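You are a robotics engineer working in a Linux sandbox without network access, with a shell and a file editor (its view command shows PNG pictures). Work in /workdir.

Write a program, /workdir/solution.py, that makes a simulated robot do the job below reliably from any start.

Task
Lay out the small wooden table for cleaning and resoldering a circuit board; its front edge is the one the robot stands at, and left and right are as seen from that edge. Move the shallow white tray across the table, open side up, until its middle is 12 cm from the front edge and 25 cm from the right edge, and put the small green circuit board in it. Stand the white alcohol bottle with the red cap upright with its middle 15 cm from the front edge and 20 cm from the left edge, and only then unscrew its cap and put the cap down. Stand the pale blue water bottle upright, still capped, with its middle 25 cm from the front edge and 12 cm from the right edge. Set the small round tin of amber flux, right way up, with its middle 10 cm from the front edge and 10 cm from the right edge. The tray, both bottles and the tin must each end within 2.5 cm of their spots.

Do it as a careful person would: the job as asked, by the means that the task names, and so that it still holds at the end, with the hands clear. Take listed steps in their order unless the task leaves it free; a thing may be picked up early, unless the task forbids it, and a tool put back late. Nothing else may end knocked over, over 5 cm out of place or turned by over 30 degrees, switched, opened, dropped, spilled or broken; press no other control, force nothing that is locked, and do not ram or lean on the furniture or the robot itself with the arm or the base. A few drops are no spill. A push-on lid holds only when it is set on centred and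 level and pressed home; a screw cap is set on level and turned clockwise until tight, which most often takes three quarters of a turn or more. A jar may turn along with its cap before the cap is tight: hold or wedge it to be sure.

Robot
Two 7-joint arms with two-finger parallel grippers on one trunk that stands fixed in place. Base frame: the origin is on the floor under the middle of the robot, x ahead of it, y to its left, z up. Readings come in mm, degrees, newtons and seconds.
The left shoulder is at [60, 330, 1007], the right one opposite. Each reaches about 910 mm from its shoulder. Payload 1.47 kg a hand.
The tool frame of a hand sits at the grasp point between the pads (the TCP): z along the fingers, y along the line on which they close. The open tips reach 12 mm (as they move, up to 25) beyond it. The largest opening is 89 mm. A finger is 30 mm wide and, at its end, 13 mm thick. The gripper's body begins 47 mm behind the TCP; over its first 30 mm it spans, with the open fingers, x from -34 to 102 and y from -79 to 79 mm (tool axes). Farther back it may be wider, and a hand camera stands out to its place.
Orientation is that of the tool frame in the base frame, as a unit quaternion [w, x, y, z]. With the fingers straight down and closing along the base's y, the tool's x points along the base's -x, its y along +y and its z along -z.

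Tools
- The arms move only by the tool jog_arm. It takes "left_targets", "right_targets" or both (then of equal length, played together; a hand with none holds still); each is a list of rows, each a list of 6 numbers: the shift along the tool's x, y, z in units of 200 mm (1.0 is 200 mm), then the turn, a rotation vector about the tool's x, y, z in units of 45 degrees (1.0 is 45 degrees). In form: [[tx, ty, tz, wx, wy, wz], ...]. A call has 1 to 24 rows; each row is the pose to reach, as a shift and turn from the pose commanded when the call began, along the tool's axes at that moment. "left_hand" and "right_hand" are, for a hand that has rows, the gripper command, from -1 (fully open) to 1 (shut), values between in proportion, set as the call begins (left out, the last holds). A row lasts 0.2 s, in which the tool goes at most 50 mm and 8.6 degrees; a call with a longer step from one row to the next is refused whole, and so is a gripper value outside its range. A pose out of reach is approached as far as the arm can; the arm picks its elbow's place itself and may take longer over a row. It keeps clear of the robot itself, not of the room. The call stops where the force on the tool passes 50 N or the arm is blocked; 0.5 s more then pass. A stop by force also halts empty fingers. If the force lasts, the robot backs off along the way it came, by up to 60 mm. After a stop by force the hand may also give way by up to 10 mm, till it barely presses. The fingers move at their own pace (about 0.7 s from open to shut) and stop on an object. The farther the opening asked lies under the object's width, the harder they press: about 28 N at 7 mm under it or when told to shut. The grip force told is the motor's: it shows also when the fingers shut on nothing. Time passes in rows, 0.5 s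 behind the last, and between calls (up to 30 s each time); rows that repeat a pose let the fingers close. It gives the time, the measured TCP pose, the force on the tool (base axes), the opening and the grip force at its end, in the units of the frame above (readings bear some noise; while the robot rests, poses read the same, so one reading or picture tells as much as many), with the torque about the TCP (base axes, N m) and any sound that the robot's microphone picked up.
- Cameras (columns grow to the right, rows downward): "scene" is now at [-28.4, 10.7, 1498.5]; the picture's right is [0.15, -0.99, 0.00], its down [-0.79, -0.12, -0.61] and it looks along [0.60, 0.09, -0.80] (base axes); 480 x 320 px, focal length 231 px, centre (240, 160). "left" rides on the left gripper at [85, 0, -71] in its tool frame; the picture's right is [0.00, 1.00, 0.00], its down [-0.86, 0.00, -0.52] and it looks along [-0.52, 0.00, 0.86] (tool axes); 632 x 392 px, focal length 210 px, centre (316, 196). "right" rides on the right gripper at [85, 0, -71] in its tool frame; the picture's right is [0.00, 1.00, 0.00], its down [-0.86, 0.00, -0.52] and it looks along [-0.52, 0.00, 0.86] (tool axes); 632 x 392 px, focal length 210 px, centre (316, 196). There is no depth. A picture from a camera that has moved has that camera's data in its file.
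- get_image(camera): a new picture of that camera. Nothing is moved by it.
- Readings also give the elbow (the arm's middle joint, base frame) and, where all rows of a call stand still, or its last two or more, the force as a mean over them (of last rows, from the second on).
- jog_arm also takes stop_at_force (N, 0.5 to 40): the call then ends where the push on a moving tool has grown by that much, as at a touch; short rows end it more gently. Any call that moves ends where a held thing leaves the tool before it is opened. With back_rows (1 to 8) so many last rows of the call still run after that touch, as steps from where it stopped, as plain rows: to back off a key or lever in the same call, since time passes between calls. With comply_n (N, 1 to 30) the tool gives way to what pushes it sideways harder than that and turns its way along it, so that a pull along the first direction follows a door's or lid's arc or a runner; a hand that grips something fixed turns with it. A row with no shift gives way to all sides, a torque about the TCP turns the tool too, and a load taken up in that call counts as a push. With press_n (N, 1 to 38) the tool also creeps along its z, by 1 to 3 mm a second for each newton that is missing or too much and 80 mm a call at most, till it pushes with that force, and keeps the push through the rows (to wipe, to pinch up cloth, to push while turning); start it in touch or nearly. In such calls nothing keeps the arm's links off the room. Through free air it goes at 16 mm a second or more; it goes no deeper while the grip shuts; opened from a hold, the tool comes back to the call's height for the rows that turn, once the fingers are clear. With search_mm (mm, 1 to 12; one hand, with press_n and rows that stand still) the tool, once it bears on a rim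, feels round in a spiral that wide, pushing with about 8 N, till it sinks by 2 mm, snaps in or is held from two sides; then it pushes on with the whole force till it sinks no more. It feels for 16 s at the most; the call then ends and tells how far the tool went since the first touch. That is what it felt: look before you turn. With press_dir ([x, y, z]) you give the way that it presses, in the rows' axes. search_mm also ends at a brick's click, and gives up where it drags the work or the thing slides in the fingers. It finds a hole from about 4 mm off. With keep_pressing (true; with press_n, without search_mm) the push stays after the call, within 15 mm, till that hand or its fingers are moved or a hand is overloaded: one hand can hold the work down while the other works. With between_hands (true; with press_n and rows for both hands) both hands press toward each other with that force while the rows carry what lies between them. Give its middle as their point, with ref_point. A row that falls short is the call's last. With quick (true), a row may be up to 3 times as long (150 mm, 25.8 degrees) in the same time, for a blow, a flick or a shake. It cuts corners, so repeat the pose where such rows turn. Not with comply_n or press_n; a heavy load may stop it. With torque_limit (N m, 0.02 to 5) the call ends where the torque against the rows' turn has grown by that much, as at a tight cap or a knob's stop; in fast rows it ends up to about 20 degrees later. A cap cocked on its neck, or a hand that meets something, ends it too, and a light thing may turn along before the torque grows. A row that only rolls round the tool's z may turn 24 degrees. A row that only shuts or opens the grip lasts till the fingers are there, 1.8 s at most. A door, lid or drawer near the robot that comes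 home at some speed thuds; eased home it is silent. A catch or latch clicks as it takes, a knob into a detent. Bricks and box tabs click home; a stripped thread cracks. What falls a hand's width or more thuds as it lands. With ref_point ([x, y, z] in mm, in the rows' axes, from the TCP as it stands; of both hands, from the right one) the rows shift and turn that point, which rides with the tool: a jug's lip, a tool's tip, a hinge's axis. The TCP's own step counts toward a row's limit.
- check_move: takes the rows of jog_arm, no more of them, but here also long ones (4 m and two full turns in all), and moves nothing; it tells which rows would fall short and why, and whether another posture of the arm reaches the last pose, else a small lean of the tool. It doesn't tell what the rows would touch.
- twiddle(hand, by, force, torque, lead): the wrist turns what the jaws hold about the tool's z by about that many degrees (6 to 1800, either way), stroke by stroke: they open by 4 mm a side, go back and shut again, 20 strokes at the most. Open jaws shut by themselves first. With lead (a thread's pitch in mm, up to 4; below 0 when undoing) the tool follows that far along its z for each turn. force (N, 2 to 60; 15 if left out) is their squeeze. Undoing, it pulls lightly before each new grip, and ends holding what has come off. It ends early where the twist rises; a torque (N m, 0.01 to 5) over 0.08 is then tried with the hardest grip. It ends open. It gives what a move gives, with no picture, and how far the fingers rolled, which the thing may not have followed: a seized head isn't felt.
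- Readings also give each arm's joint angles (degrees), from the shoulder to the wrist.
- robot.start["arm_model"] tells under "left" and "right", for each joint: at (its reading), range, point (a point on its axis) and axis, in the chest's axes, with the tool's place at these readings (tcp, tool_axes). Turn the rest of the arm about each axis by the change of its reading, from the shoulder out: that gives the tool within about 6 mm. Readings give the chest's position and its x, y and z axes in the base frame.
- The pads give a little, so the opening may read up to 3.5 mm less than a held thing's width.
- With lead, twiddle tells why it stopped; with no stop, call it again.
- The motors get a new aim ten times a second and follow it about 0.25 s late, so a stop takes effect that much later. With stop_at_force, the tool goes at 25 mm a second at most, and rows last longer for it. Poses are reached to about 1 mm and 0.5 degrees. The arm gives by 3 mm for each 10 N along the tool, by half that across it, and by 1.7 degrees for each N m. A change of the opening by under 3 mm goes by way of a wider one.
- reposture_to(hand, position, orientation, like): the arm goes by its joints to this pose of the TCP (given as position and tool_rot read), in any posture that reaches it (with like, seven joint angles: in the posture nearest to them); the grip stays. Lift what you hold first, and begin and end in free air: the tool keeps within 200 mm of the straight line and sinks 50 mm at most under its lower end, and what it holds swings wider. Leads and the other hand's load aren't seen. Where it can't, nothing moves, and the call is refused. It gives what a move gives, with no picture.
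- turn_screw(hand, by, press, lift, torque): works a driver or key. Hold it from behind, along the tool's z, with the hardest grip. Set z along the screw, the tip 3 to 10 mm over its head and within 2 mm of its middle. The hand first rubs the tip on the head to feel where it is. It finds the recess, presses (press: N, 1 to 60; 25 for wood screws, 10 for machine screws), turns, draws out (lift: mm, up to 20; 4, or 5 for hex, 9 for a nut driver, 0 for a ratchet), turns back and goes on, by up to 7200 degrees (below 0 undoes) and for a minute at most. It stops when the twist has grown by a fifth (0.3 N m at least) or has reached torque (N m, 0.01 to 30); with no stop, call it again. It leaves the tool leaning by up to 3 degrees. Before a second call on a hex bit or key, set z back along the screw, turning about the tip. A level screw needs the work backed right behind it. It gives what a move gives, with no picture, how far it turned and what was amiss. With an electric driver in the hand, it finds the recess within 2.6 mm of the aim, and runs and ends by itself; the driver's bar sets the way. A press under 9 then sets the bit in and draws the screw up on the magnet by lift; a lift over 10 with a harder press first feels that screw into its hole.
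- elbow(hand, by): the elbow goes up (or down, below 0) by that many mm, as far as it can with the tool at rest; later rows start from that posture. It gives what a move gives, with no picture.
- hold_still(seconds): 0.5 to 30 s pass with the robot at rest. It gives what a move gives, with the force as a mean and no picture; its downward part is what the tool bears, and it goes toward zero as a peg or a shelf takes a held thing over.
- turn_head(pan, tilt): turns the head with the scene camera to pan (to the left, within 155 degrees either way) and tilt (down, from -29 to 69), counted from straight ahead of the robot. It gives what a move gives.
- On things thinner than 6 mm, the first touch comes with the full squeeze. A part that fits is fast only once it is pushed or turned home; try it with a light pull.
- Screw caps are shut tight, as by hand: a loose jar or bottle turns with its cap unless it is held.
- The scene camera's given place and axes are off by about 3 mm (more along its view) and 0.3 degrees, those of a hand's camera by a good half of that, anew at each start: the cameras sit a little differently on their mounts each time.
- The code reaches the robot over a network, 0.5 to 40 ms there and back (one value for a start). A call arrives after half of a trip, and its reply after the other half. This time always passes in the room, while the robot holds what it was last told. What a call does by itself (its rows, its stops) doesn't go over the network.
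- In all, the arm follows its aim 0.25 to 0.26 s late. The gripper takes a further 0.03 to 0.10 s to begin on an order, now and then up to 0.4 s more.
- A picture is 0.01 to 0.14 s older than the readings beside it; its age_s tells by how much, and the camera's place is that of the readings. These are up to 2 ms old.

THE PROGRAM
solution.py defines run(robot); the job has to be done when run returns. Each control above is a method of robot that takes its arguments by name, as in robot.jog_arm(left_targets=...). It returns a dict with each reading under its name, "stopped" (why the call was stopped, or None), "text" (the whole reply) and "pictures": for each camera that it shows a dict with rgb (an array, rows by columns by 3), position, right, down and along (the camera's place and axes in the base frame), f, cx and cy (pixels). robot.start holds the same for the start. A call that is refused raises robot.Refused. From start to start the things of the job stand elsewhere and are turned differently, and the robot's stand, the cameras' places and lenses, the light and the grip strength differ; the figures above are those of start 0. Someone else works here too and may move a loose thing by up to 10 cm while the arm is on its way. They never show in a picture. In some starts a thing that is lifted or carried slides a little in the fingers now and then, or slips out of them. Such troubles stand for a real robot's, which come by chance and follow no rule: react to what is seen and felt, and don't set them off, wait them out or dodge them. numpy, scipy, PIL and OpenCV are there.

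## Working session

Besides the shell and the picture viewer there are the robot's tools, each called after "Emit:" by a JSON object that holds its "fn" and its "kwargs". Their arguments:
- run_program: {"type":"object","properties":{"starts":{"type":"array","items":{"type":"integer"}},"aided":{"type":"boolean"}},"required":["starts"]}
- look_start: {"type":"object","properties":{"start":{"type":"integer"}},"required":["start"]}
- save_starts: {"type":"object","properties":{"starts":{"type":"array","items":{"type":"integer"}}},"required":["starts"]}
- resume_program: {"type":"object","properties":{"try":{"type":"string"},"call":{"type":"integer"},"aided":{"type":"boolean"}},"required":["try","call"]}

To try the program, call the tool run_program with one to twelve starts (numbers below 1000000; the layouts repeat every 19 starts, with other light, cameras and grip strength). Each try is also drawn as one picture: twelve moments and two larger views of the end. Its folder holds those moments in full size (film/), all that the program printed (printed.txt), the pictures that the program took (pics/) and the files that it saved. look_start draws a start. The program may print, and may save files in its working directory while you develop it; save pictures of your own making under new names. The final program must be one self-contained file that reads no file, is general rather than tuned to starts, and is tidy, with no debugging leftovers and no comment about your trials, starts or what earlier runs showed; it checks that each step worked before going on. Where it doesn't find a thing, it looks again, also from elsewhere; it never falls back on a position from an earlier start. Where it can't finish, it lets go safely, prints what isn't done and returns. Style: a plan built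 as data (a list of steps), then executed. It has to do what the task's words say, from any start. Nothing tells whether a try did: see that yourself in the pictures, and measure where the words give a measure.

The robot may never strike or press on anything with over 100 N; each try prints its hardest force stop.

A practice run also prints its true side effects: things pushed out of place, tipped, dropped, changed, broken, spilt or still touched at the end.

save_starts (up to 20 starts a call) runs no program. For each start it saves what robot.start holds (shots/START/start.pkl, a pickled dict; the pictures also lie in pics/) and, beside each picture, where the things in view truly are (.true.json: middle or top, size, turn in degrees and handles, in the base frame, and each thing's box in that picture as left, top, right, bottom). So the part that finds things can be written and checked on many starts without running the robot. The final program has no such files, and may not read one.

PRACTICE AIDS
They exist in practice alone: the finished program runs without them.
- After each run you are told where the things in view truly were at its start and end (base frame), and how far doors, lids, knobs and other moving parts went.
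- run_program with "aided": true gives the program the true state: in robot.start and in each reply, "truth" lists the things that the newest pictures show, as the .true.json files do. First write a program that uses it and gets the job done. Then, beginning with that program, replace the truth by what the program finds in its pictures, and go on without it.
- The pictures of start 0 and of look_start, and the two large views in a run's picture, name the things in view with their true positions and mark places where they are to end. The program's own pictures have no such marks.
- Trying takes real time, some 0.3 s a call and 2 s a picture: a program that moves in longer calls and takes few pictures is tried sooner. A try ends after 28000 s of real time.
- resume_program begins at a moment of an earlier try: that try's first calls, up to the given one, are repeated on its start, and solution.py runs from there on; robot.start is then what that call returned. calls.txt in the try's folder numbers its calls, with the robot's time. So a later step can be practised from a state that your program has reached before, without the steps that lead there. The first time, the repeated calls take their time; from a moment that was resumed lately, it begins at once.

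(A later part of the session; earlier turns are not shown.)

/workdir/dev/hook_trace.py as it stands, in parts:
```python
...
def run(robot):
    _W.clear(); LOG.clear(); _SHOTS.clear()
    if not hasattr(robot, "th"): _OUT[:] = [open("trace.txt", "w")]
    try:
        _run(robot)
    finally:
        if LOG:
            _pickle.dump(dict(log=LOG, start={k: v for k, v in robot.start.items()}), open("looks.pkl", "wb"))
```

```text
   245.5 jog_arm   R [ 90.1 191.4  50.2  29.9  15. ] J[64, 45, -5, 79, -14, 53, 84] w71.8 g0.2 F[0.4, -0.5, 0.0]  
   247.7 jog_arm   R [ 93.7 193.4  27.9  30.1  14.8] J[63, 47, -5, 80, -14, 50, 84] w71.8 g0.1 F[-0.2, -1.0, 0.4] {'stop_at_force': 3} 
   249.6 jog_arm   R [ 94.3 193.3  28.7  30.1  14.8] J[63, 47, -5, 80, -14, 50, 84] w49.7 g28.3 F[0.3, 1.4, 1.7] {'right_hand': 0.15} 
   250.7 jog_arm   R [ 96.7 193.4  53.1  30.   15.1] J[63, 45, -5, 79, -14, 53, 83] w49.7 g27.5 F[0.0, 0.9, 1.0]  
   256.1 jog_arm   R [302.8  41.5  54.5 146.2  15.1] J[-6, 22, 38, 124, 2, 33, -73] w49.7 g28.0 F[-0.8, 0.4, -0.8]  
   260.4 jog_arm   R [540.8 101.6  53.2  60.   14.8] J[11, 36, 4, 99, -5, 31, 3] w49.7 g28.1 F[1.2, -0.2, 0.4]  
   263.1 jog_arm   R [540.9 101.5  28.8  60.   14.8] J[11, 38, 4, 99, -5, 28, 3] w49.7 g28.4 F[-0.1, -0.4, 0.0] {'stop_at_force': 3} stopped in row 2 (right hand): the force on the tool changed by as much as was asked; the commanded pose now l
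   264.2 jog_arm   R [540.9 101.5  28.7  60.   14.8] J[11, 38, 4, 99, -5, 28, 3] w72.1 g0.0 F[0.7, 0.5, 0.0] {'right_hand': -0.62} 
   266.3 jog_arm   R [532.3  86.8 231.2  60.   14.9] J[10, 20, 6, 92, -3, 54, 2] w72.1 g0.0 F[-0.4, -0.6, 0.5]  
SURVEY dict_keys(['tray', 'board', 'tin', 'alcohol bottle', 'water bottle', 'cap']) cpu 48.4
   269.1 reposture R [300.4 133.1 379.7  81.9  34.9] J[24, -1, 12, 104, 0, 42, 0] w72.1 g0.1 F[0.0, -0.4, 0.2] dq=12.6 
   273.0 reposture R [ 510.  -311.2  400.3   71.8   35.1] J[-37, -44, -1, 131, 31, 78, -68] w72.1 g0.0 F[-0.4, 0.7, -0.1] dq=1.3 
the table is laid out

start 26: the program ran to its end; ended at 327 s after 246 calls; force stops 0; side effects: none; picture: runs/015_start26/film.png
truly, at the start (base frame, mm): parts tray middle [599.0, 18.0, 768.0], turned -45.0 degrees; side table top [665.0, -212.0, 760.0], turned -45.0 degrees; bare logic board middle [446.0, -92.0, 761.0], turned -29.0 degrees; alcohol bottle middle [510.0, -27.0, 846.0], turned -37.0 degrees; side table middle [693.0, 14.0, 380.0], turned -45.0 degrees; distilled water bottle middle [845.0, -167.0, 846.0], turned 152.0 degrees; flux tin middle [405.0, 93.0, 767.0], turned 110.0 degrees; lid middle [510.0, -27.0, 927.0], turned -37.0 degrees
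truly, at the end (base frame, mm): parts tray middle [628.0, -148.0, 768.0], turned -45.0 degrees; side table top [665.0, -212.0, 760.0], turned -45.0 degrees; bare logic board middle [629.0, -149.0, 765.0], turned -45.0 degrees; alcohol bottle middle [516.0, 10.0, 846.0], turned -37.0 degrees; side table middle [693.0, 14.0, 380.0], turned -45.0 degrees; distilled water bottle middle [815.0, -147.0, 846.0], turned 152.0 degrees; flux tin middle [723.0, -270.0, 767.0], turned 76.0 degrees
and': -0.62} 
   291.1 jog_arm   R [ 55.7 122.7 229.3  74.9  14.9] J[52, 2, 1, 115, -8, 49, 28] w71.9 g0.0 F[0.9, -0.6, 0.1]  
set the tin on its spot: the tin slipped out of the fingers
SURVEY {'tray'} cpu 62.4
   293.1 reposture R [284.1 165.8 379.2  73.5  35. ] J[38, -2, -10, 105, 0, 42, 0] w71.9 g0.1 F[0.1, 0.5, -0.3] dq=10.0 
TRANSFER tin right turn30 w50 lean15 shift0 [540.  100.    0.   44.9] cpu 65.2
   298.0 reposture R [ 57.5 122.3 229.   74.8  15.2] J[49, 2, 4, 115, -8, 49, 28] w71.9 g0.0 F[-0.1, -0.1, -0.4] dq=6.6 
   299.4 jog_arm   R [ 56.7 121.7 228.9  74.8  15.2] J[49, 2, 4, 116, -8, 49, 28] w71.9 g0.1 F[0.2, -0.5, 0.3] {'right_hand': -0.62} 
   302.2 jog_arm   R [ 56.3 119.   87.1  75.1  14.7] J[54, 13, -1, 126, -11, 27, 31] w71.9 g0.0 F[-1.1, 0.3, 0.4]  
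   304.5 jog_arm   R [ 57.5 131.5  49.4  75.1  15. ] J[54, 20, -2, 124, -13, 22, 34] w71.9 g0.0 F[-0.3, 1.1, 0.3]  
   305.9 jog_arm   R [ 59.2 137.1  27.6  74.5  15.1] J[54, 24, -2, 123, -14, 19, 34] w71.9 g0.1 F[0.2, 0.6, -0.3] {'stop_at_force': 3} 
   306.8 jog_arm   R [ 59.3 137.1  27.6  74.5  15.1] J[54, 24, -3, 123, -14, 19, 34] w48.7 g28.1 F[-0.8, -0.3, 1.5] {'right_hand': 0.15} 
   307.9 jog_arm   R [ 58.5 138.3  54.2  75.1  15. ] J[54, 20, -2, 123, -13, 24, 33] w48.7 g28.1 F[-0.1, 0.7, 0.2]  
   313.2 jog_arm   R [467.7  50.1  52.8  53.1  14.7] J[18, 25, -11, 117, 11, 24, -9] w48.2 g27.1 F[-0.5, 0.1, 0.0]  
   314.5 jog_arm   R [540.5 101.6  55.5  45.2  15.1] J[17, 39, -13, 94, 11, 34, -1] w48.2 g26.6 F[0.0, -0.2, -0.3]  
   316.0 jog_arm   R [543.8 102.3  54.7  45.2  15.1] J[16, 39, -13, 93, 11, 34, -1] w48.2 g26.3 F[-0.1, 0.8, 0.2]  
   318.1 jog_arm   R [543.9 101.7  27.9  45.2  15.3] J[16, 42, -12, 94, 12, 30, -2] w48.2 g26.3 F[-0.2, 0.1, -0.1] {'stop_at_force': 3} stopped in row 2 (right hand): the force on the tool changed by as much as was asked; the commanded pose now l
   319.0 jog_arm   R [543.9 101.7  27.8  45.2  15.3] J[16, 42, -12, 94, 12, 30, -2] w71.5 g0.2 F[-0.3, -0.3, 0.0] {'right_hand': -0.62} 
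   320.9 jog_arm   R [532.2  90.1 228.6  45.1  15.2] J[18, 24, -15, 87, 6, 54, 2] w71.5 g0.0 F[-1.0, 0.1, -0.2]  
SURVEY dict_keys(['tray', 'board', 'tin', 'alcohol bottle', 'water bottle', 'cap']) cpu 69.3
   323.0 reposture R [284.9 165.3 380.9  73.2  34.8] J[32, -1, -3, 104, 0, 42, 0] w71.5 g0.1 F[0.0, 0.8, 0.2] dq=3.3 
   326.4 reposture R [ 427.4 -306.3  400.    63.4   35.2] J[-48, -43, 0, 131, 32, 79, -69] w71.5 g0.0 F[0.7, -0.9, -0.2] dq=0.9 
the table is laid out

start 27: the program ran to its end; ended at 249 s after 178 calls; force stops 0; side effects: none; picture: runs/015_start27/film.png
truly, at the start (base frame, mm): parts tray middle [492.0, -27.0, 768.0], turned -45.0 degrees; side table top [629.0, -177.0, 760.0], turned -45.0 degrees; bare logic board middle [462.0, -80.0, 761.0], turned -45.0 degrees; alcohol bottle middle [504.0, 155.0, 846.0], turned 91.0 degrees; side table middle [658.0, 50.0, 380.0], turned -45.0 degrees; distilled water bottle middle [844.0, -69.0, 846.0], turned 109.0 degrees; flux tin middle [371.0, 15.0, 767.0], turned -40.0 degrees; lid middle [504.0, 155.0, 927.0], turned 91.0 degrees
truly, at the end (base frame, mm): parts tray middle [593.0, -114.0, 768.0], turned -45.0 degrees; side table top [629.0, -177.0, 760.0], turned -45.0 degrees; bare logic board middle [592.0, -116.0, 765.0], turned -45.0 degrees; alcohol bottle middle [478.0, 44.0, 846.0], turned 76.0 degrees; side table middle [658.0, 50.0, 380.0], turned -45.0 degrees; distilled water bottle middle [777.0, -116.0, 846.0], turned 113.0 degrees; flux tin middle [685.0, -234.0, 767.0], turned -85.0 degrees
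9  59.9  45.3] J[19, 32, -3, 98, -2, 4, 5] w34.4 g27.9 F[0.4, 0.7, -1.9] {'stop_at_force': 3} stopped in row 2 (right hand): the force on the tool changed by as much as was asked; the commanded pose now l
   215.6 jog_arm   R [515.5 242.2 183.   59.9  45.4] J[19, 32, -3, 98, -2, 4, 5] w66.9 g0.0 F[0.9, 0.7, -0.5] {'right_hand': -0.51} 
   216.9 jog_arm   R [495.  204.9 231.8  59.9  45.2] J[20, 20, -4, 108, -3, 7, 5] w66.9 g0.0 F[0.3, -0.7, -0.2]  
TRANSFER tin right turn60 w50 lean0 shift0 [540.  100.    0.   44.9] cpu 41.3
   220.7 reposture R [137.5  52.2 226.9 104.9   0.1] J[37, -2, 11, 116, 0, 66, -12] w66.9 g0.0 F[-0.1, 0.3, -1.4] dq=11.0 
   221.7 jog_arm   R [137.7  53.6 227.5 105.    0. ] J[37, -2, 11, 116, 0, 66, -12] w71.6 g0.0 F[-1.1, -0.6, -0.1] {'right_hand': -0.62} 
   224.3 jog_arm   R [140.4  52.9  84.7 104.9  -0.1] J[37, 9, 11, 128, -2, 43, -10] w71.6 g0.0 F[-0.3, -0.7, -0.6]  
   226.7 jog_arm   R [144.8  55.4  47.1 105.   -0.1] J[37, 14, 11, 129, -4, 37, -10] w71.6 g0.2 F[1.0, 0.8, 0.8]  
   228.1 jog_arm   R [141.7  54.6  25.6 105.    0. ] J[37, 16, 10, 130, -5, 34, -8] w71.6 g0.1 F[0.3, 0.5, -0.9] {'stop_at_force': 3} 
   229.2 jog_arm   R [141.8  54.4  25.4 104.5   0. ] J[37, 16, 10, 130, -5, 34, -8] w49.2 g27.6 F[0.3, 0.3, 0.4] {'right_hand': 0.15} 
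   230.4 jog_arm   R [144.3  53.8  53.2 105.    0. ] J[37, 13, 11, 129, -4, 38, -10] w49.2 g27.7 F[-0.4, -0.4, -1.1]  
   235.7 jog_arm   R [434.   42.8  50.8  82.8   0.1] J[18, 23, -4, 115, 2, 42, -25] w49.2 g28.3 F[-0.1, 0.6, 0.2]  
   237.4 jog_arm   R [539.1  99.5  50.3  59.8   0.2] J[16, 41, -10, 85, 8, 54, -10] w49.2 g27.3 F[0.3, 0.4, -0.4]  
   240.0 jog_arm   R [539.3  99.5  25.4  59.8   0.3] J[16, 43, -9, 86, 8, 51, -11] w49.2 g27.9 F[1.3, -0.2, -0.4] {'stop_at_force': 3} stopped in row 2 (right hand): the force on the tool changed by as much as was asked; the commanded pose now l
   240.9 jog_arm   R [539.2  99.5  25.3  59.8   0.2] J[16, 43, -9, 86, 8, 51, -11] w72.2 g0.1 F[-0.5, -0.4, 0.3] {'right_hand': -0.62} 
   242.9 jog_arm   R [540.2 100.6 227.5  59.8   0.2] J[15, 34, -9, 68, 6, 79, -9] w72.2 g0.1 F[0.1, 0.1, -0.9]  
SURVEY dict_keys(['tray', 'board', 'tin', 'alcohol bottle', 'water bottle', 'cap']) cpu 45.1
   245.0 reposture R [296.1 176.5 379.8  76.9  35.1] J[32, -2, 1, 105, 0, 42, 1] w72.2 g0.0 F[0.2, 0.0, 0.5] dq=0.9 
   248.2 reposture R [ 469.8 -283.3  400.    67.2   35.2] J[-40, -44, -3, 132, 30, 77, -67] w72.6 g0.1 F[0.7, -0.7, 1.1] dq=3.6 
the table is laid out
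```

```bash
cd /workdir; sed -i 's/if not hasattr(robot, "th"):/if type(robot).__name__ != "Mock":/' dev/hook_trace.py; grep -n -m1 -A26 "TRANSFER alcohol" runs/015_start32/printed.txt | cut -c1-210; grep -v -E "^ |SURVEY" runs/015_start32/printed.txt | cut -c1-150; ls runs/015_start32/pics | wc -l
```

```text
50:TRANSFER alcohol bottle left turn345 w35 lean0 shift0 [200. 150.   0.  45.] cpu 31.3
51-   104.8 reposture R [ 472.3 -283.1  399.5   67.3   35.2] J[-40, -44, -2, 132, 31, 77, -67] w70.9 g0.1 F[0.7, 0.2, 0.1] dq=2.8 
52-   107.6 reposture L [ 40.3 266.  240.6  30.1  -0.1] J[11, -15, 2, 127, 0, 68, -2] w88.8 g0.0 F[0.1, -0.4, -0.2] dq=2.0 
53-   108.5 jog_arm   L [ 40.3 266.  240.6  29.7  -0.1] J[12, -15, 2, 127, 0, 68, -2] w66.8 g0.0 F[-0.2, -0.5, 0.3] {'left_hand': -0.51} 
54-   110.2 jog_arm   L [ 42.  265.9 241.   30.3  -0.1] J[12, -15, 2, 126, 0, 68, -2] w66.8 g0.0 F[0.4, 0.5, 1.0]  
55-   112.1 jog_arm   L [ 42.2 264.9 201.9  29.8   0.3] J[12, -13, 2, 132, 0, 61, -2] w66.8 g0.1 F[0.5, -1.0, 0.4]  
56-   114.2 jog_arm   L [ 42.8 265.5 180.8  29.9   0.2] J[12, -12, 2, 134, 1, 58, -2] w66.8 g0.0 F[-0.1, -0.3, -0.1] {'stop_at_force': 3} 
57-   115.3 jog_arm   L [ 42.4 265.7 181.   30.1  -0.2] J[11, -12, 2, 134, 1, 58, -2] w34.9 g27.9 F[0.4, 0.0, 0.7] {'left_hand': 0.48} 
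58-   116.2 jog_arm   L [ 42.4 265.8 200.2  30.3   0.1] J[11, -13, 2, 132, 0, 61, -2] w34.9 g28.2 F[0.8, 0.3, -1.8]  
59-   119.5 jog_arm   L [198.8 149.8 200.2  14.6   0. ] J[22, 7, 13, 110, -2, 63, 5] w34.9 g27.5 F[0.6, -0.2, -2.6]  
60-   122.0 jog_arm   L [198.  149.4 181.3  14.6   0.1] J[22, 8, 13, 112, -2, 60, 6] w34.9 g28.3 F[0.4, 0.1, -1.7] {'stop_at_force': 3} stopped in row 2 (left hand): the force on the tool changed by as much as 
61-   123.1 jog_arm   L [198.1 149.3 180.9  14.6   0.1] J[22, 8, 13, 112, -2, 60, 6] w67.0 g0.1 F[-0.2, -0.3, -0.7] {'left_hand': -0.51} 
62-   124.4 jog_arm   L [198.1 149.8 242.1  14.6   0.1] J[22, 6, 13, 105, -1, 70, 5] w67.0 g0.1 F[0.4, 0.6, 0.6]  heard: thud
63-SURVEY {'alcohol bottle'} cpu 34.3
64-   127.0 reposture L [-212.7  375.1  400.2   29.9   35.2] J[-50, -44, -1, 131, 32, 78, -69] w67.0 g0.0 F[-0.4, 1.2, -0.5] dq=0.7 heard: thud, thud
65-   129.9 reposture R [298.1 175.9 380.1  77.4  35. ] J[21, -2, 12, 105, 0, 42, 0] w70.9 g0.0 F[0.5, -0.1, -0.6] dq=11.7 
66-   132.4 reposture R [110.2 186.5 379.9  95.4  34.9] J[30, -2, 21, 105, 1, 42, 0] w70.9 g0.1 F[0.5, 1.0, -0.1] dq=21.0 
67-   134.8 reposture R [473.8 106.  379.8  59.7  34.9] J[11, -1, 3, 105, 1, 42, -1] w70.9 g0.0 F[0.0, -0.3, 0.1] dq=3.3 
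68-   138.6 reposture R [ 472.7 -283.   400.5   67.3   34.8] J[-40, -43, -2, 131, 30, 77, -67] w70.9 g0.1 F[-0.3, 0.2, 0.8] dq=3.6 
69-   141.5 reposture L [253.7 256.6 379.8  19.7  35. ] J[22, -4, 3, 108, 1, 42, -1] w67.0 g0.1 F[0.1, -0.3, 1.1] dq=3.3 
70-   143.8 reposture L [164.4 419.3 380.8  38.   34.9] J[12, -4, -5, 107, 0, 42, 0] w67.0 g0.1 F[0.9, 0.1, 0.7] dq=5.4 
71-   146.4 reposture L [287.8  75.  380.    1.6  35.1] J[41, -4, 2, 108, 0, 41, 0] w67.0 g0.0 F[-0.5, -0.3, 0.8] dq=2.0 
72-set the alcohol bottle on its spot: not everything is to be seen
73-SURVEY {'alcohol bottle'} cpu 40.6
74-   150.6 reposture L [-212.   375.4  400.    29.6   34.9] J[-50, -43, -1, 131, 32, 78, -69] w67.0 g0.1 F[0.5, -0.8, 0.3] dq=0.5 
75-   153.5 reposture R [297.6 175.4 380.7  77.6  35. ] J[19, -2, 13, 105, 1, 42, 0] w70.9 g0.0 F[-0.1, -0.3, 1.6] dq=13.3 
76-   156.7 reposture R [110.5 187.  380.5  95.4  34.9] J[28, -2, 22, 104, 1, 42, 0] w70.9 g0.0 F[0.3, 0.1, 0.6] dq=22.6 
TRANSFER tray left turn180 w75 lean15 shift0 [390. 120.   0.  45.] cpu 17.3
TRANSFER board right turn90 w60 lean15 shift0 [ 390.6  121.5    3.  -179.8] cpu 22.5
put the board in the tray: the right arm was stopped in row 8 (right hand): the held thing left the tool; the commanded pose is now the measured one
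TRANSFER board right turn90 w60 lean15 shift0 [ 391.1  122.7    3.  -180. ] cpu 27.2
TRANSFER alcohol bottle left turn345 w35 lean0 shift0 [200. 150.   0.  45.] cpu 31.3
set the alcohol bottle on its spot: not everything is to be seen
set the alcohol bottle on its spot: not everything is to be seen
TRANSFER water bottle right turn30 w35 lean30 shift0 [520. 250.   0.  45.] cpu 47.6
TRANSFER tin right turn75 w50 lean0 shift0 [540. 100.   0.  45.] cpu 52.3
set the tin on its spot: the right arm was stopped in row 9 (right hand): the held thing left the tool; the commanded pose is now the measured one
TRANSFER tin right turn60 w50 lean0 shift0 [540. 100.   0.  45.] cpu 55.9
not done: set the alcohol bottle on its spot
not done: unscrew the cap of the alcohol bottle and put it down
248
```

View /workdir/runs/015_start32/film.png

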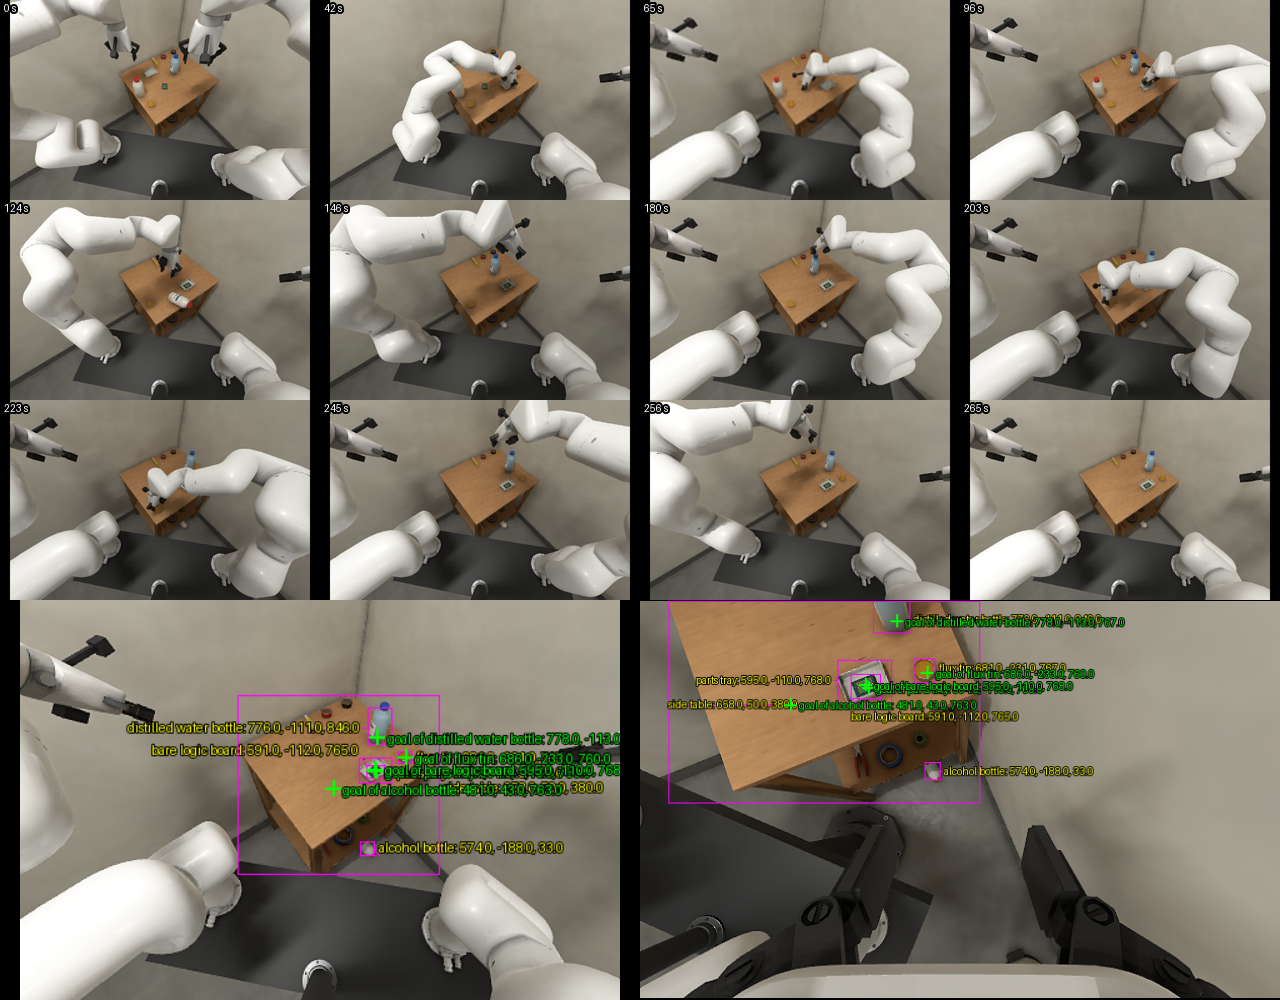

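```bash
cd /workdir; ls; ls dev dev/parts; wc -l dev/parts/*; ls runs | tail -30
```

```text
dev
pics
runs
shots
solution.py
start0
view
dev:
build.py
data.py
ev_first.py
ev_loc.py
ev_table.py
explore_hold.py
geo1.py
head.py
hook_oracle.py
hook_trace.py
kin0.py
logs.py
mini.py
mock.py
mont.py
parts
rect.py
rep_loc.py
sheet.py
show.py
stats.py
t1.py
t2.py
t3.py
t4.py
t_kin.py
tab.py
zoom.py

dev/parts:
p1_geometry.py
p2_arm.py
p3_things.py
p4_vision.py
p5_plan.py
p6_job.py
  160 dev/parts/p1_geometry.py
  129 dev/parts/p2_arm.py
  171 dev/parts/p3_things.py
  230 dev/parts/p4_vision.py
  301 dev/parts/p5_plan.py
  576 dev/parts/p6_job.py
 1567 total
009_start0
010_start0
011_start0
012_start0
012_start15
013_start15
014_start1
014_start12
014_start15
014_start16
014_start2
014_start3
014_start4
014_start5
014_start6
014_start7
014_start8
014_start9
015_start22
015_start26
015_start27
015_start28
015_start29
015_start30
015_start32
015_start33
015_start34
015_start36
015_start37
015_start38
```

```bash
cd /workdir; cat dev/parts/p1_geometry.py dev/parts/p2_arm.py
```

```text
"""Lay out a small table for cleaning and resoldering a circuit board.

All places are in the robot's base frame, in mm and degrees. A hand's pose is the array
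(x, y, z, azimuth, lean): the camera side of the hand faces the azimuth, the fingers lean
that way from straight down, and they close along a level line.
"""
from collections import Counter
from dataclasses import dataclass, replace
from itertools import islice, product

import cv2
import numpy as np
from scipy.ndimage import gaussian_filter1d, map_coordinates
from scipy.sparse import csr_matrix
from scipy.sparse.csgraph import dijkstra
from scipy.spatial.transform import Rotation

SIDES = ("left", "right")
OTHER = {"left": "right", "right": "left"}
UP = np.array([0.0, 0.0, 1.0])
TABLE_SIZE = np.array([640.0, 560.0])
TOP = 760.0
FULL_OPENING = 88.9


# ---------------------------------------------------------------- geometry

def wrap(angle, period=360):
    return (angle + period / 2) % period - period / 2


def heading(angle):
    """The level unit vector, or vectors, at this azimuth."""
    a = np.radians(angle)
    return np.stack([np.cos(a), np.sin(a), np.zeros_like(a)], -1)


def bearing(vector):
    return np.degrees(np.arctan2(vector[..., 1], vector[..., 0]))


def turned(xy, angle):
    c, s = np.cos(np.radians(angle)), np.sin(np.radians(angle))
    return np.stack([c * xy[..., 0] - s * xy[..., 1], s * xy[..., 0] + c * xy[..., 1]], -1)


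def unit(vectors):
    return vectors / (np.linalg.norm(vectors, axis=-1, keepdims=True) + 1e-9)


def distance(a, b):
    return float(np.hypot(a[0] - b[0], a[1] - b[1]))


def tool_axes(pose):
    """The tool's x, y and z axes as columns, for one pose or many."""
    out, lean = heading(pose[..., 3]), np.radians(pose[..., 4])[..., None]
    x = out * np.cos(lean) + UP * np.sin(lean)
    z = out * np.sin(lean) - UP * np.cos(lean)
    return np.stack([x, heading(pose[..., 3] - 90), z], -1)


def shifted(pose, by):
    return pose + np.array([*by, 0, 0, 0][:5])


def raised(pose, by):
    return shifted(pose, by * UP)


def backed_off(pose, by):
    return shifted(pose, -by * tool_axes(pose)[:, 2])


def facing(pose, azimuth):
    """The same pose, its azimuth counted within half a turn of the one given."""
    return np.array([*pose[:3], azimuth + wrap(pose[3] - azimuth), pose[4]])


def subdivide(corners, step=20.0, turn=6.0):
    """Poses in small steps along the line through the corners, without the first one."""
    poses = []
    for a, b in zip(corners, corners[1:]):
        count = max(np.linalg.norm((b - a)[:3]) / step, np.linalg.norm((b - a)[3:]) / turn, 1)
        poses.extend(np.linspace(a, b, int(np.ceil(count)) + 1)[1:])
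    return np.array(poses)


def resample(corners, step, turn):
    """Poses evenly spaced along a line of many corners, without the first one."""
    gaps = np.diff(corners, axis=0)
    lengths = np.maximum(np.linalg.norm(gaps[:, :3], axis=1) / step, np.linalg.norm(gaps[:, 3:], axis=1) / turn)
    marks = np.cumsum([0, *lengths])
    even = np.linspace(0, marks[-1], int(marks[-1]) + 2)[1:]
    return np.stack([np.interp(even, marks, column) for column in np.transpose(corners)], -1)


def prism(xy, top, half=(0, 0), radius=0, yaw=0):
    """An upright block with rounded corners that reaches down to the floor."""
    return (xy[0], xy[1], yaw, half[0], half[1], radius, top)


def clearance(balls, prisms):
    """The least gap between the balls (..., n, 4) and the prisms."""
    x, y, z, size = np.ascontiguousarray(np.moveaxis(balls, -1, 0), np.float32)
    least = np.full_like(x, 999)
    for at_x, at_y, yaw, half_x, half_y, radius, top in np.array(prisms, np.float32):
        a, b, over = x - at_x, y - at_y, z - top
        if half_x or half_y:
            c, s = np.cos(np.radians(yaw)), np.sin(np.radians(yaw))
            side = corner_gap(np.abs(c * a + s * b) - half_x, np.abs(c * b - s * a) - half_y)
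        else:
            side = np.sqrt(a * a + b * b)
        np.minimum(least, corner_gap(side - radius, over), out=least)
    return (least - size).min(-1)


def corner_gap(a, b):
    """The signed distance from a right-angled corner, given those from its two faces."""
    return np.sqrt(np.maximum(a, 0) ** 2 + np.maximum(b, 0) ** 2) + np.minimum(np.maximum(a, b), 0)


def gap_between(balls, others):
    """The least gap between the balls (..., n, 4) and the other balls (m, 4)."""
    a, b = balls[..., :3], others[:, :3]
    squares = (a ** 2).sum(-1)[..., None] + (b ** 2).sum(-1) - 2 * a @ b.T
    return (np.sqrt(np.maximum(squares, 0)) - balls[..., 3:] - others[:, 3]).min((-1, -2))


@dataclass(frozen=True)
class Table:
    """The table top. Its own axes run from the front left corner to the right and to the back."""
    middle: np.ndarray
    yaw: float

    def to_base(self, uv):
        return self.middle + turned(np.asarray(uv, float) - TABLE_SIZE / 2, self.yaw)

    def to_own(self, xy):
        return turned(xy - self.middle, -self.yaw) + TABLE_SIZE / 2

    def inset(self, xy):
        """How far inside the nearest edge a place lies."""
        uv = self.to_own(xy)
        return np.minimum(uv, TABLE_SIZE - uv).min(-1)

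    def grid(self, step, inset=0):
        u, v = (np.arange(inset, size - inset + 1, step) for size in TABLE_SIZE)
        return self.to_base(np.stack(np.meshgrid(u, v), -1))

    def block(self, top):
        return prism(self.middle, top, TABLE_SIZE / 2, yaw=self.yaw)

    def walls(self):
        """The walls that stand just behind the table and to its right."""
        width, depth = TABLE_SIZE
        return [prism(self.to_base(uv), 3000, half, yaw=self.yaw)
                for uv, half in (((0, depth + 105), (2000, 100)), ((width + 115, 0), (100, 2000)))]


# ---------------------------------------------------------------- the robot's body

FINGER_BALLS = 18
ROBOT_TRUNK = [prism((12, 0), 750, (150, 462)), prism((-105, 0), 1600, radius=50),
               prism((60, 330), 1075, radius=90), prism((60, -330), 1075, radius=90)]


def tip_reach(opening):
    """How far the fingertips reach beyond the TCP."""
    return np.sqrt(55 ** 2 - (opening / 2 - 9) ** 2) - 29.7


def hand_balls(opening):
    """Balls (x, y, z, radius) that fill the hand, in its own frame, the fingers first."""
    tip, half = tip_reach(opening), opening / 2
    balls = [(x, s * (half + 6.5), tip - back, 6.5) for s in (-1, 1) for x in (-9, 0, 9) for back in (6.5, 19, 31)]
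    for s in (-1, 1):
        balls += [(0, s * (half + 11), tip - 44, 14), (0, s * (half + 24), tip - 58, 12), (0, s * 72, -62, 17),
                  (3, s * 22, -95, 36), (0, s * 14, -135, 41)]
        balls += [(x, s * y, -62, 16) for x in (-6, 18) for y in (13, 38)]
    balls += [(-44, 0, -105, 25), (91, 0, -84, 23), (62, 0, -104, 12), (0, 0, -175, 46), (0, 0, -220, 42),
              (0, 0, -265, 42)]
    return np.array(balls, float)


def placed(balls, position, axes):
    """Balls of the tool frame in the base frame, for one pose of the tool or many."""
    middles = position[..., None, :] + balls[:, :3] @ np.swapaxes(axes, -1, -2)
    return np.concatenate([middles, np.broadcast_to(balls[:, 3:], middles.shape[:-1] + (1,))], -1)


def hand_at(poses, opening):
    return placed(hand_balls(opening), poses[..., :3], tool_axes(poses))


class Arm:
    """The kinematics of one arm, to foresee where its links go."""

    def __init__(self, start, side):
        model = start["arm_model"][side]
        chest, chest_axes = np.array(start["chest position"]), np.array(start["chest axes"])
        self.zero, self.range = np.array(model["at"]), np.array(model["range"])
        self.points = chest + np.array(model["point"]) @ chest_axes
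        self.axes = np.array(model["axis"]) @ chest_axes
        self.axes /= np.linalg.norm(self.axes, axis=1, keepdims=True)
        self.tcp = chest + np.array(model["tcp"]) @ chest_axes
        self.tool = Rotation.from_matrix((np.array(model["tool_axes"]) @ chest_axes).T).as_matrix()
        self.crosses = np.cross(np.eye(3), self.axes[:, None, :])
        self.shoulder = self.points[1]

    def forward(self, joints):
        """The TCP, the tool's axes, and a point and the axis of each joint."""
        angles = np.radians(joints - self.zero)[:, None, None]
        spins = np.eye(3) + np.sin(angles) * self.crosses + (1 - np.cos(angles)) * (self.crosses @ self.crosses)
        turn, shift, points, axes = np.eye(3), np.zeros(3), np.empty((7, 3)), np.empty((7, 3))
        for i in range(7):
            points[i], axes[i] = turn @ self.points[i] + shift, turn @ self.axes[i]
            turn = turn @ spins[i]
            shift = points[i] - turn @ self.points[i]
        return turn @ self.tcp + shift, turn @ self.tool, points, axes

    def is_easy(self, joints):
        """No joint is near its end, the elbow is bent, and the hand's camera is well off the forearm."""
        free = np.minimum(joints - self.range[:, 0], self.range[:, 1] - joints).min()
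        return free > 12 and joints[3] > 34 and min(joints[5], 0) * np.cos(np.radians(joints[6])) > -47

    def solve(self, joints, position, axes, rounds):
        """The joints that reach a pose by the least motion, as in the robot's jog, or None."""
        for _ in range(rounds):
            tcp, tool, points, hinges = self.forward(joints)
            error = np.concatenate([(position - tcp) / 1000, cv2.Rodrigues(axes @ tool.T)[0].ravel()])
            if np.abs(error).max() < 5e-4:
                return joints if self.is_easy(joints) else None
            jacobian = np.hstack([np.cross(hinges, tcp - points) / 1000, hinges])
            step = np.degrees(jacobian @ np.linalg.solve(jacobian.T @ jacobian + 1e-5 * np.eye(6), error))
            joints = joints + step * min(1, 15 / np.abs(step).max())
        return None

    def posture(self, pose, swivel=0):
        """Joints for a pose with the elbow up, or swivelled to one side, or None."""
        axes = tool_axes(pose)
        joints = np.array([0, 10, swivel, 100, 0, 90 - pose[4], 0], float)
        tcp, tool = self.forward(joints)[:2]
        wrist = pose[:3] - 247 * axes[:, 2]
        swing = bearing(wrist - self.shoulder) - bearing(tcp - 247 * tool[:, 2] - self.shoulder)
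        joints[0] = wrap(swing) * np.sign(self.axes[0, 2])
        _, tool, _, hinges = self.forward(joints)
        joints[6] = wrap(bearing(tool[:, 1]) - bearing(axes[:, 1])) * np.sign(hinges[6] @ tool[:, 2])
        return self.solve(joints, pose[:3], axes, 40)

    def follow(self, joints, poses):
        """The joints along a jog through the poses, or None if the arm can't go smoothly."""
        path = [joints]
        for position, axes in zip(poses[:, :3], tool_axes(poses)):
            joints = self.solve(path[-1], position, axes, 6)
            if joints is None or np.abs(joints - path[-1]).max() > 14:
                return None
            path.append(joints)
        return np.array(path[1:])

    def stretch(self, poses):
        """How far the wrist joint is from the shoulder, at the least."""
        along = tool_axes(poses)[..., 2]
        wrist = poses[..., :3] - 247 * along - self.shoulder
        ahead = (wrist * along).sum(-1)
        return np.hypot(ahead, np.linalg.norm(wrist - ahead[..., None] * along, axis=-1) - 76)

    def twist(self, poses):
        """How far the hand is turned from facing away from the shoulder."""
        return wrap(poses[..., 3] - bearing(poses[..., :3] - self.shoulder))

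    def strain(self, poses):
        """A cost for poses that are awkward for the arm, infinite for those out of its reach."""
        stretch, twist = self.stretch(poses), np.abs(self.twist(poses))
        cost = 0.1 * twist + 0.4 * np.clip(stretch - 570, 0, None) + 0.3 * np.clip(340 - stretch, 0, None)
        return np.where((twist < 158) & (stretch > 200) & (stretch < 636), cost, np.inf)

    def balls(self, joints, opening):
        """Balls that fill the hand and the arm, those of the upper arm last."""
        tcp, tool, points, hinges = self.forward(joints)
        wrist, elbow = points[5], points[3]
        fore = hinges[4] * np.sign(hinges[4] @ (elbow - wrist))
        links = [(*(wrist + back * fore + s * hinges[5]), r) for back, r in ((0, 56), (70, 48)) for s in (-25, 25)]
        links += [(*(wrist + back * fore), 56) for back in (130, 190, 250, 310)]
        links += [(*(elbow + s * hinges[3]), 66) for s in (-50, 50)]
        links += [(*(self.shoulder + share * (points[2] - self.shoulder)), 62) for share in (0.8, 0.55)]
        return np.vstack([placed(hand_balls(opening), tcp, tool), links])
```

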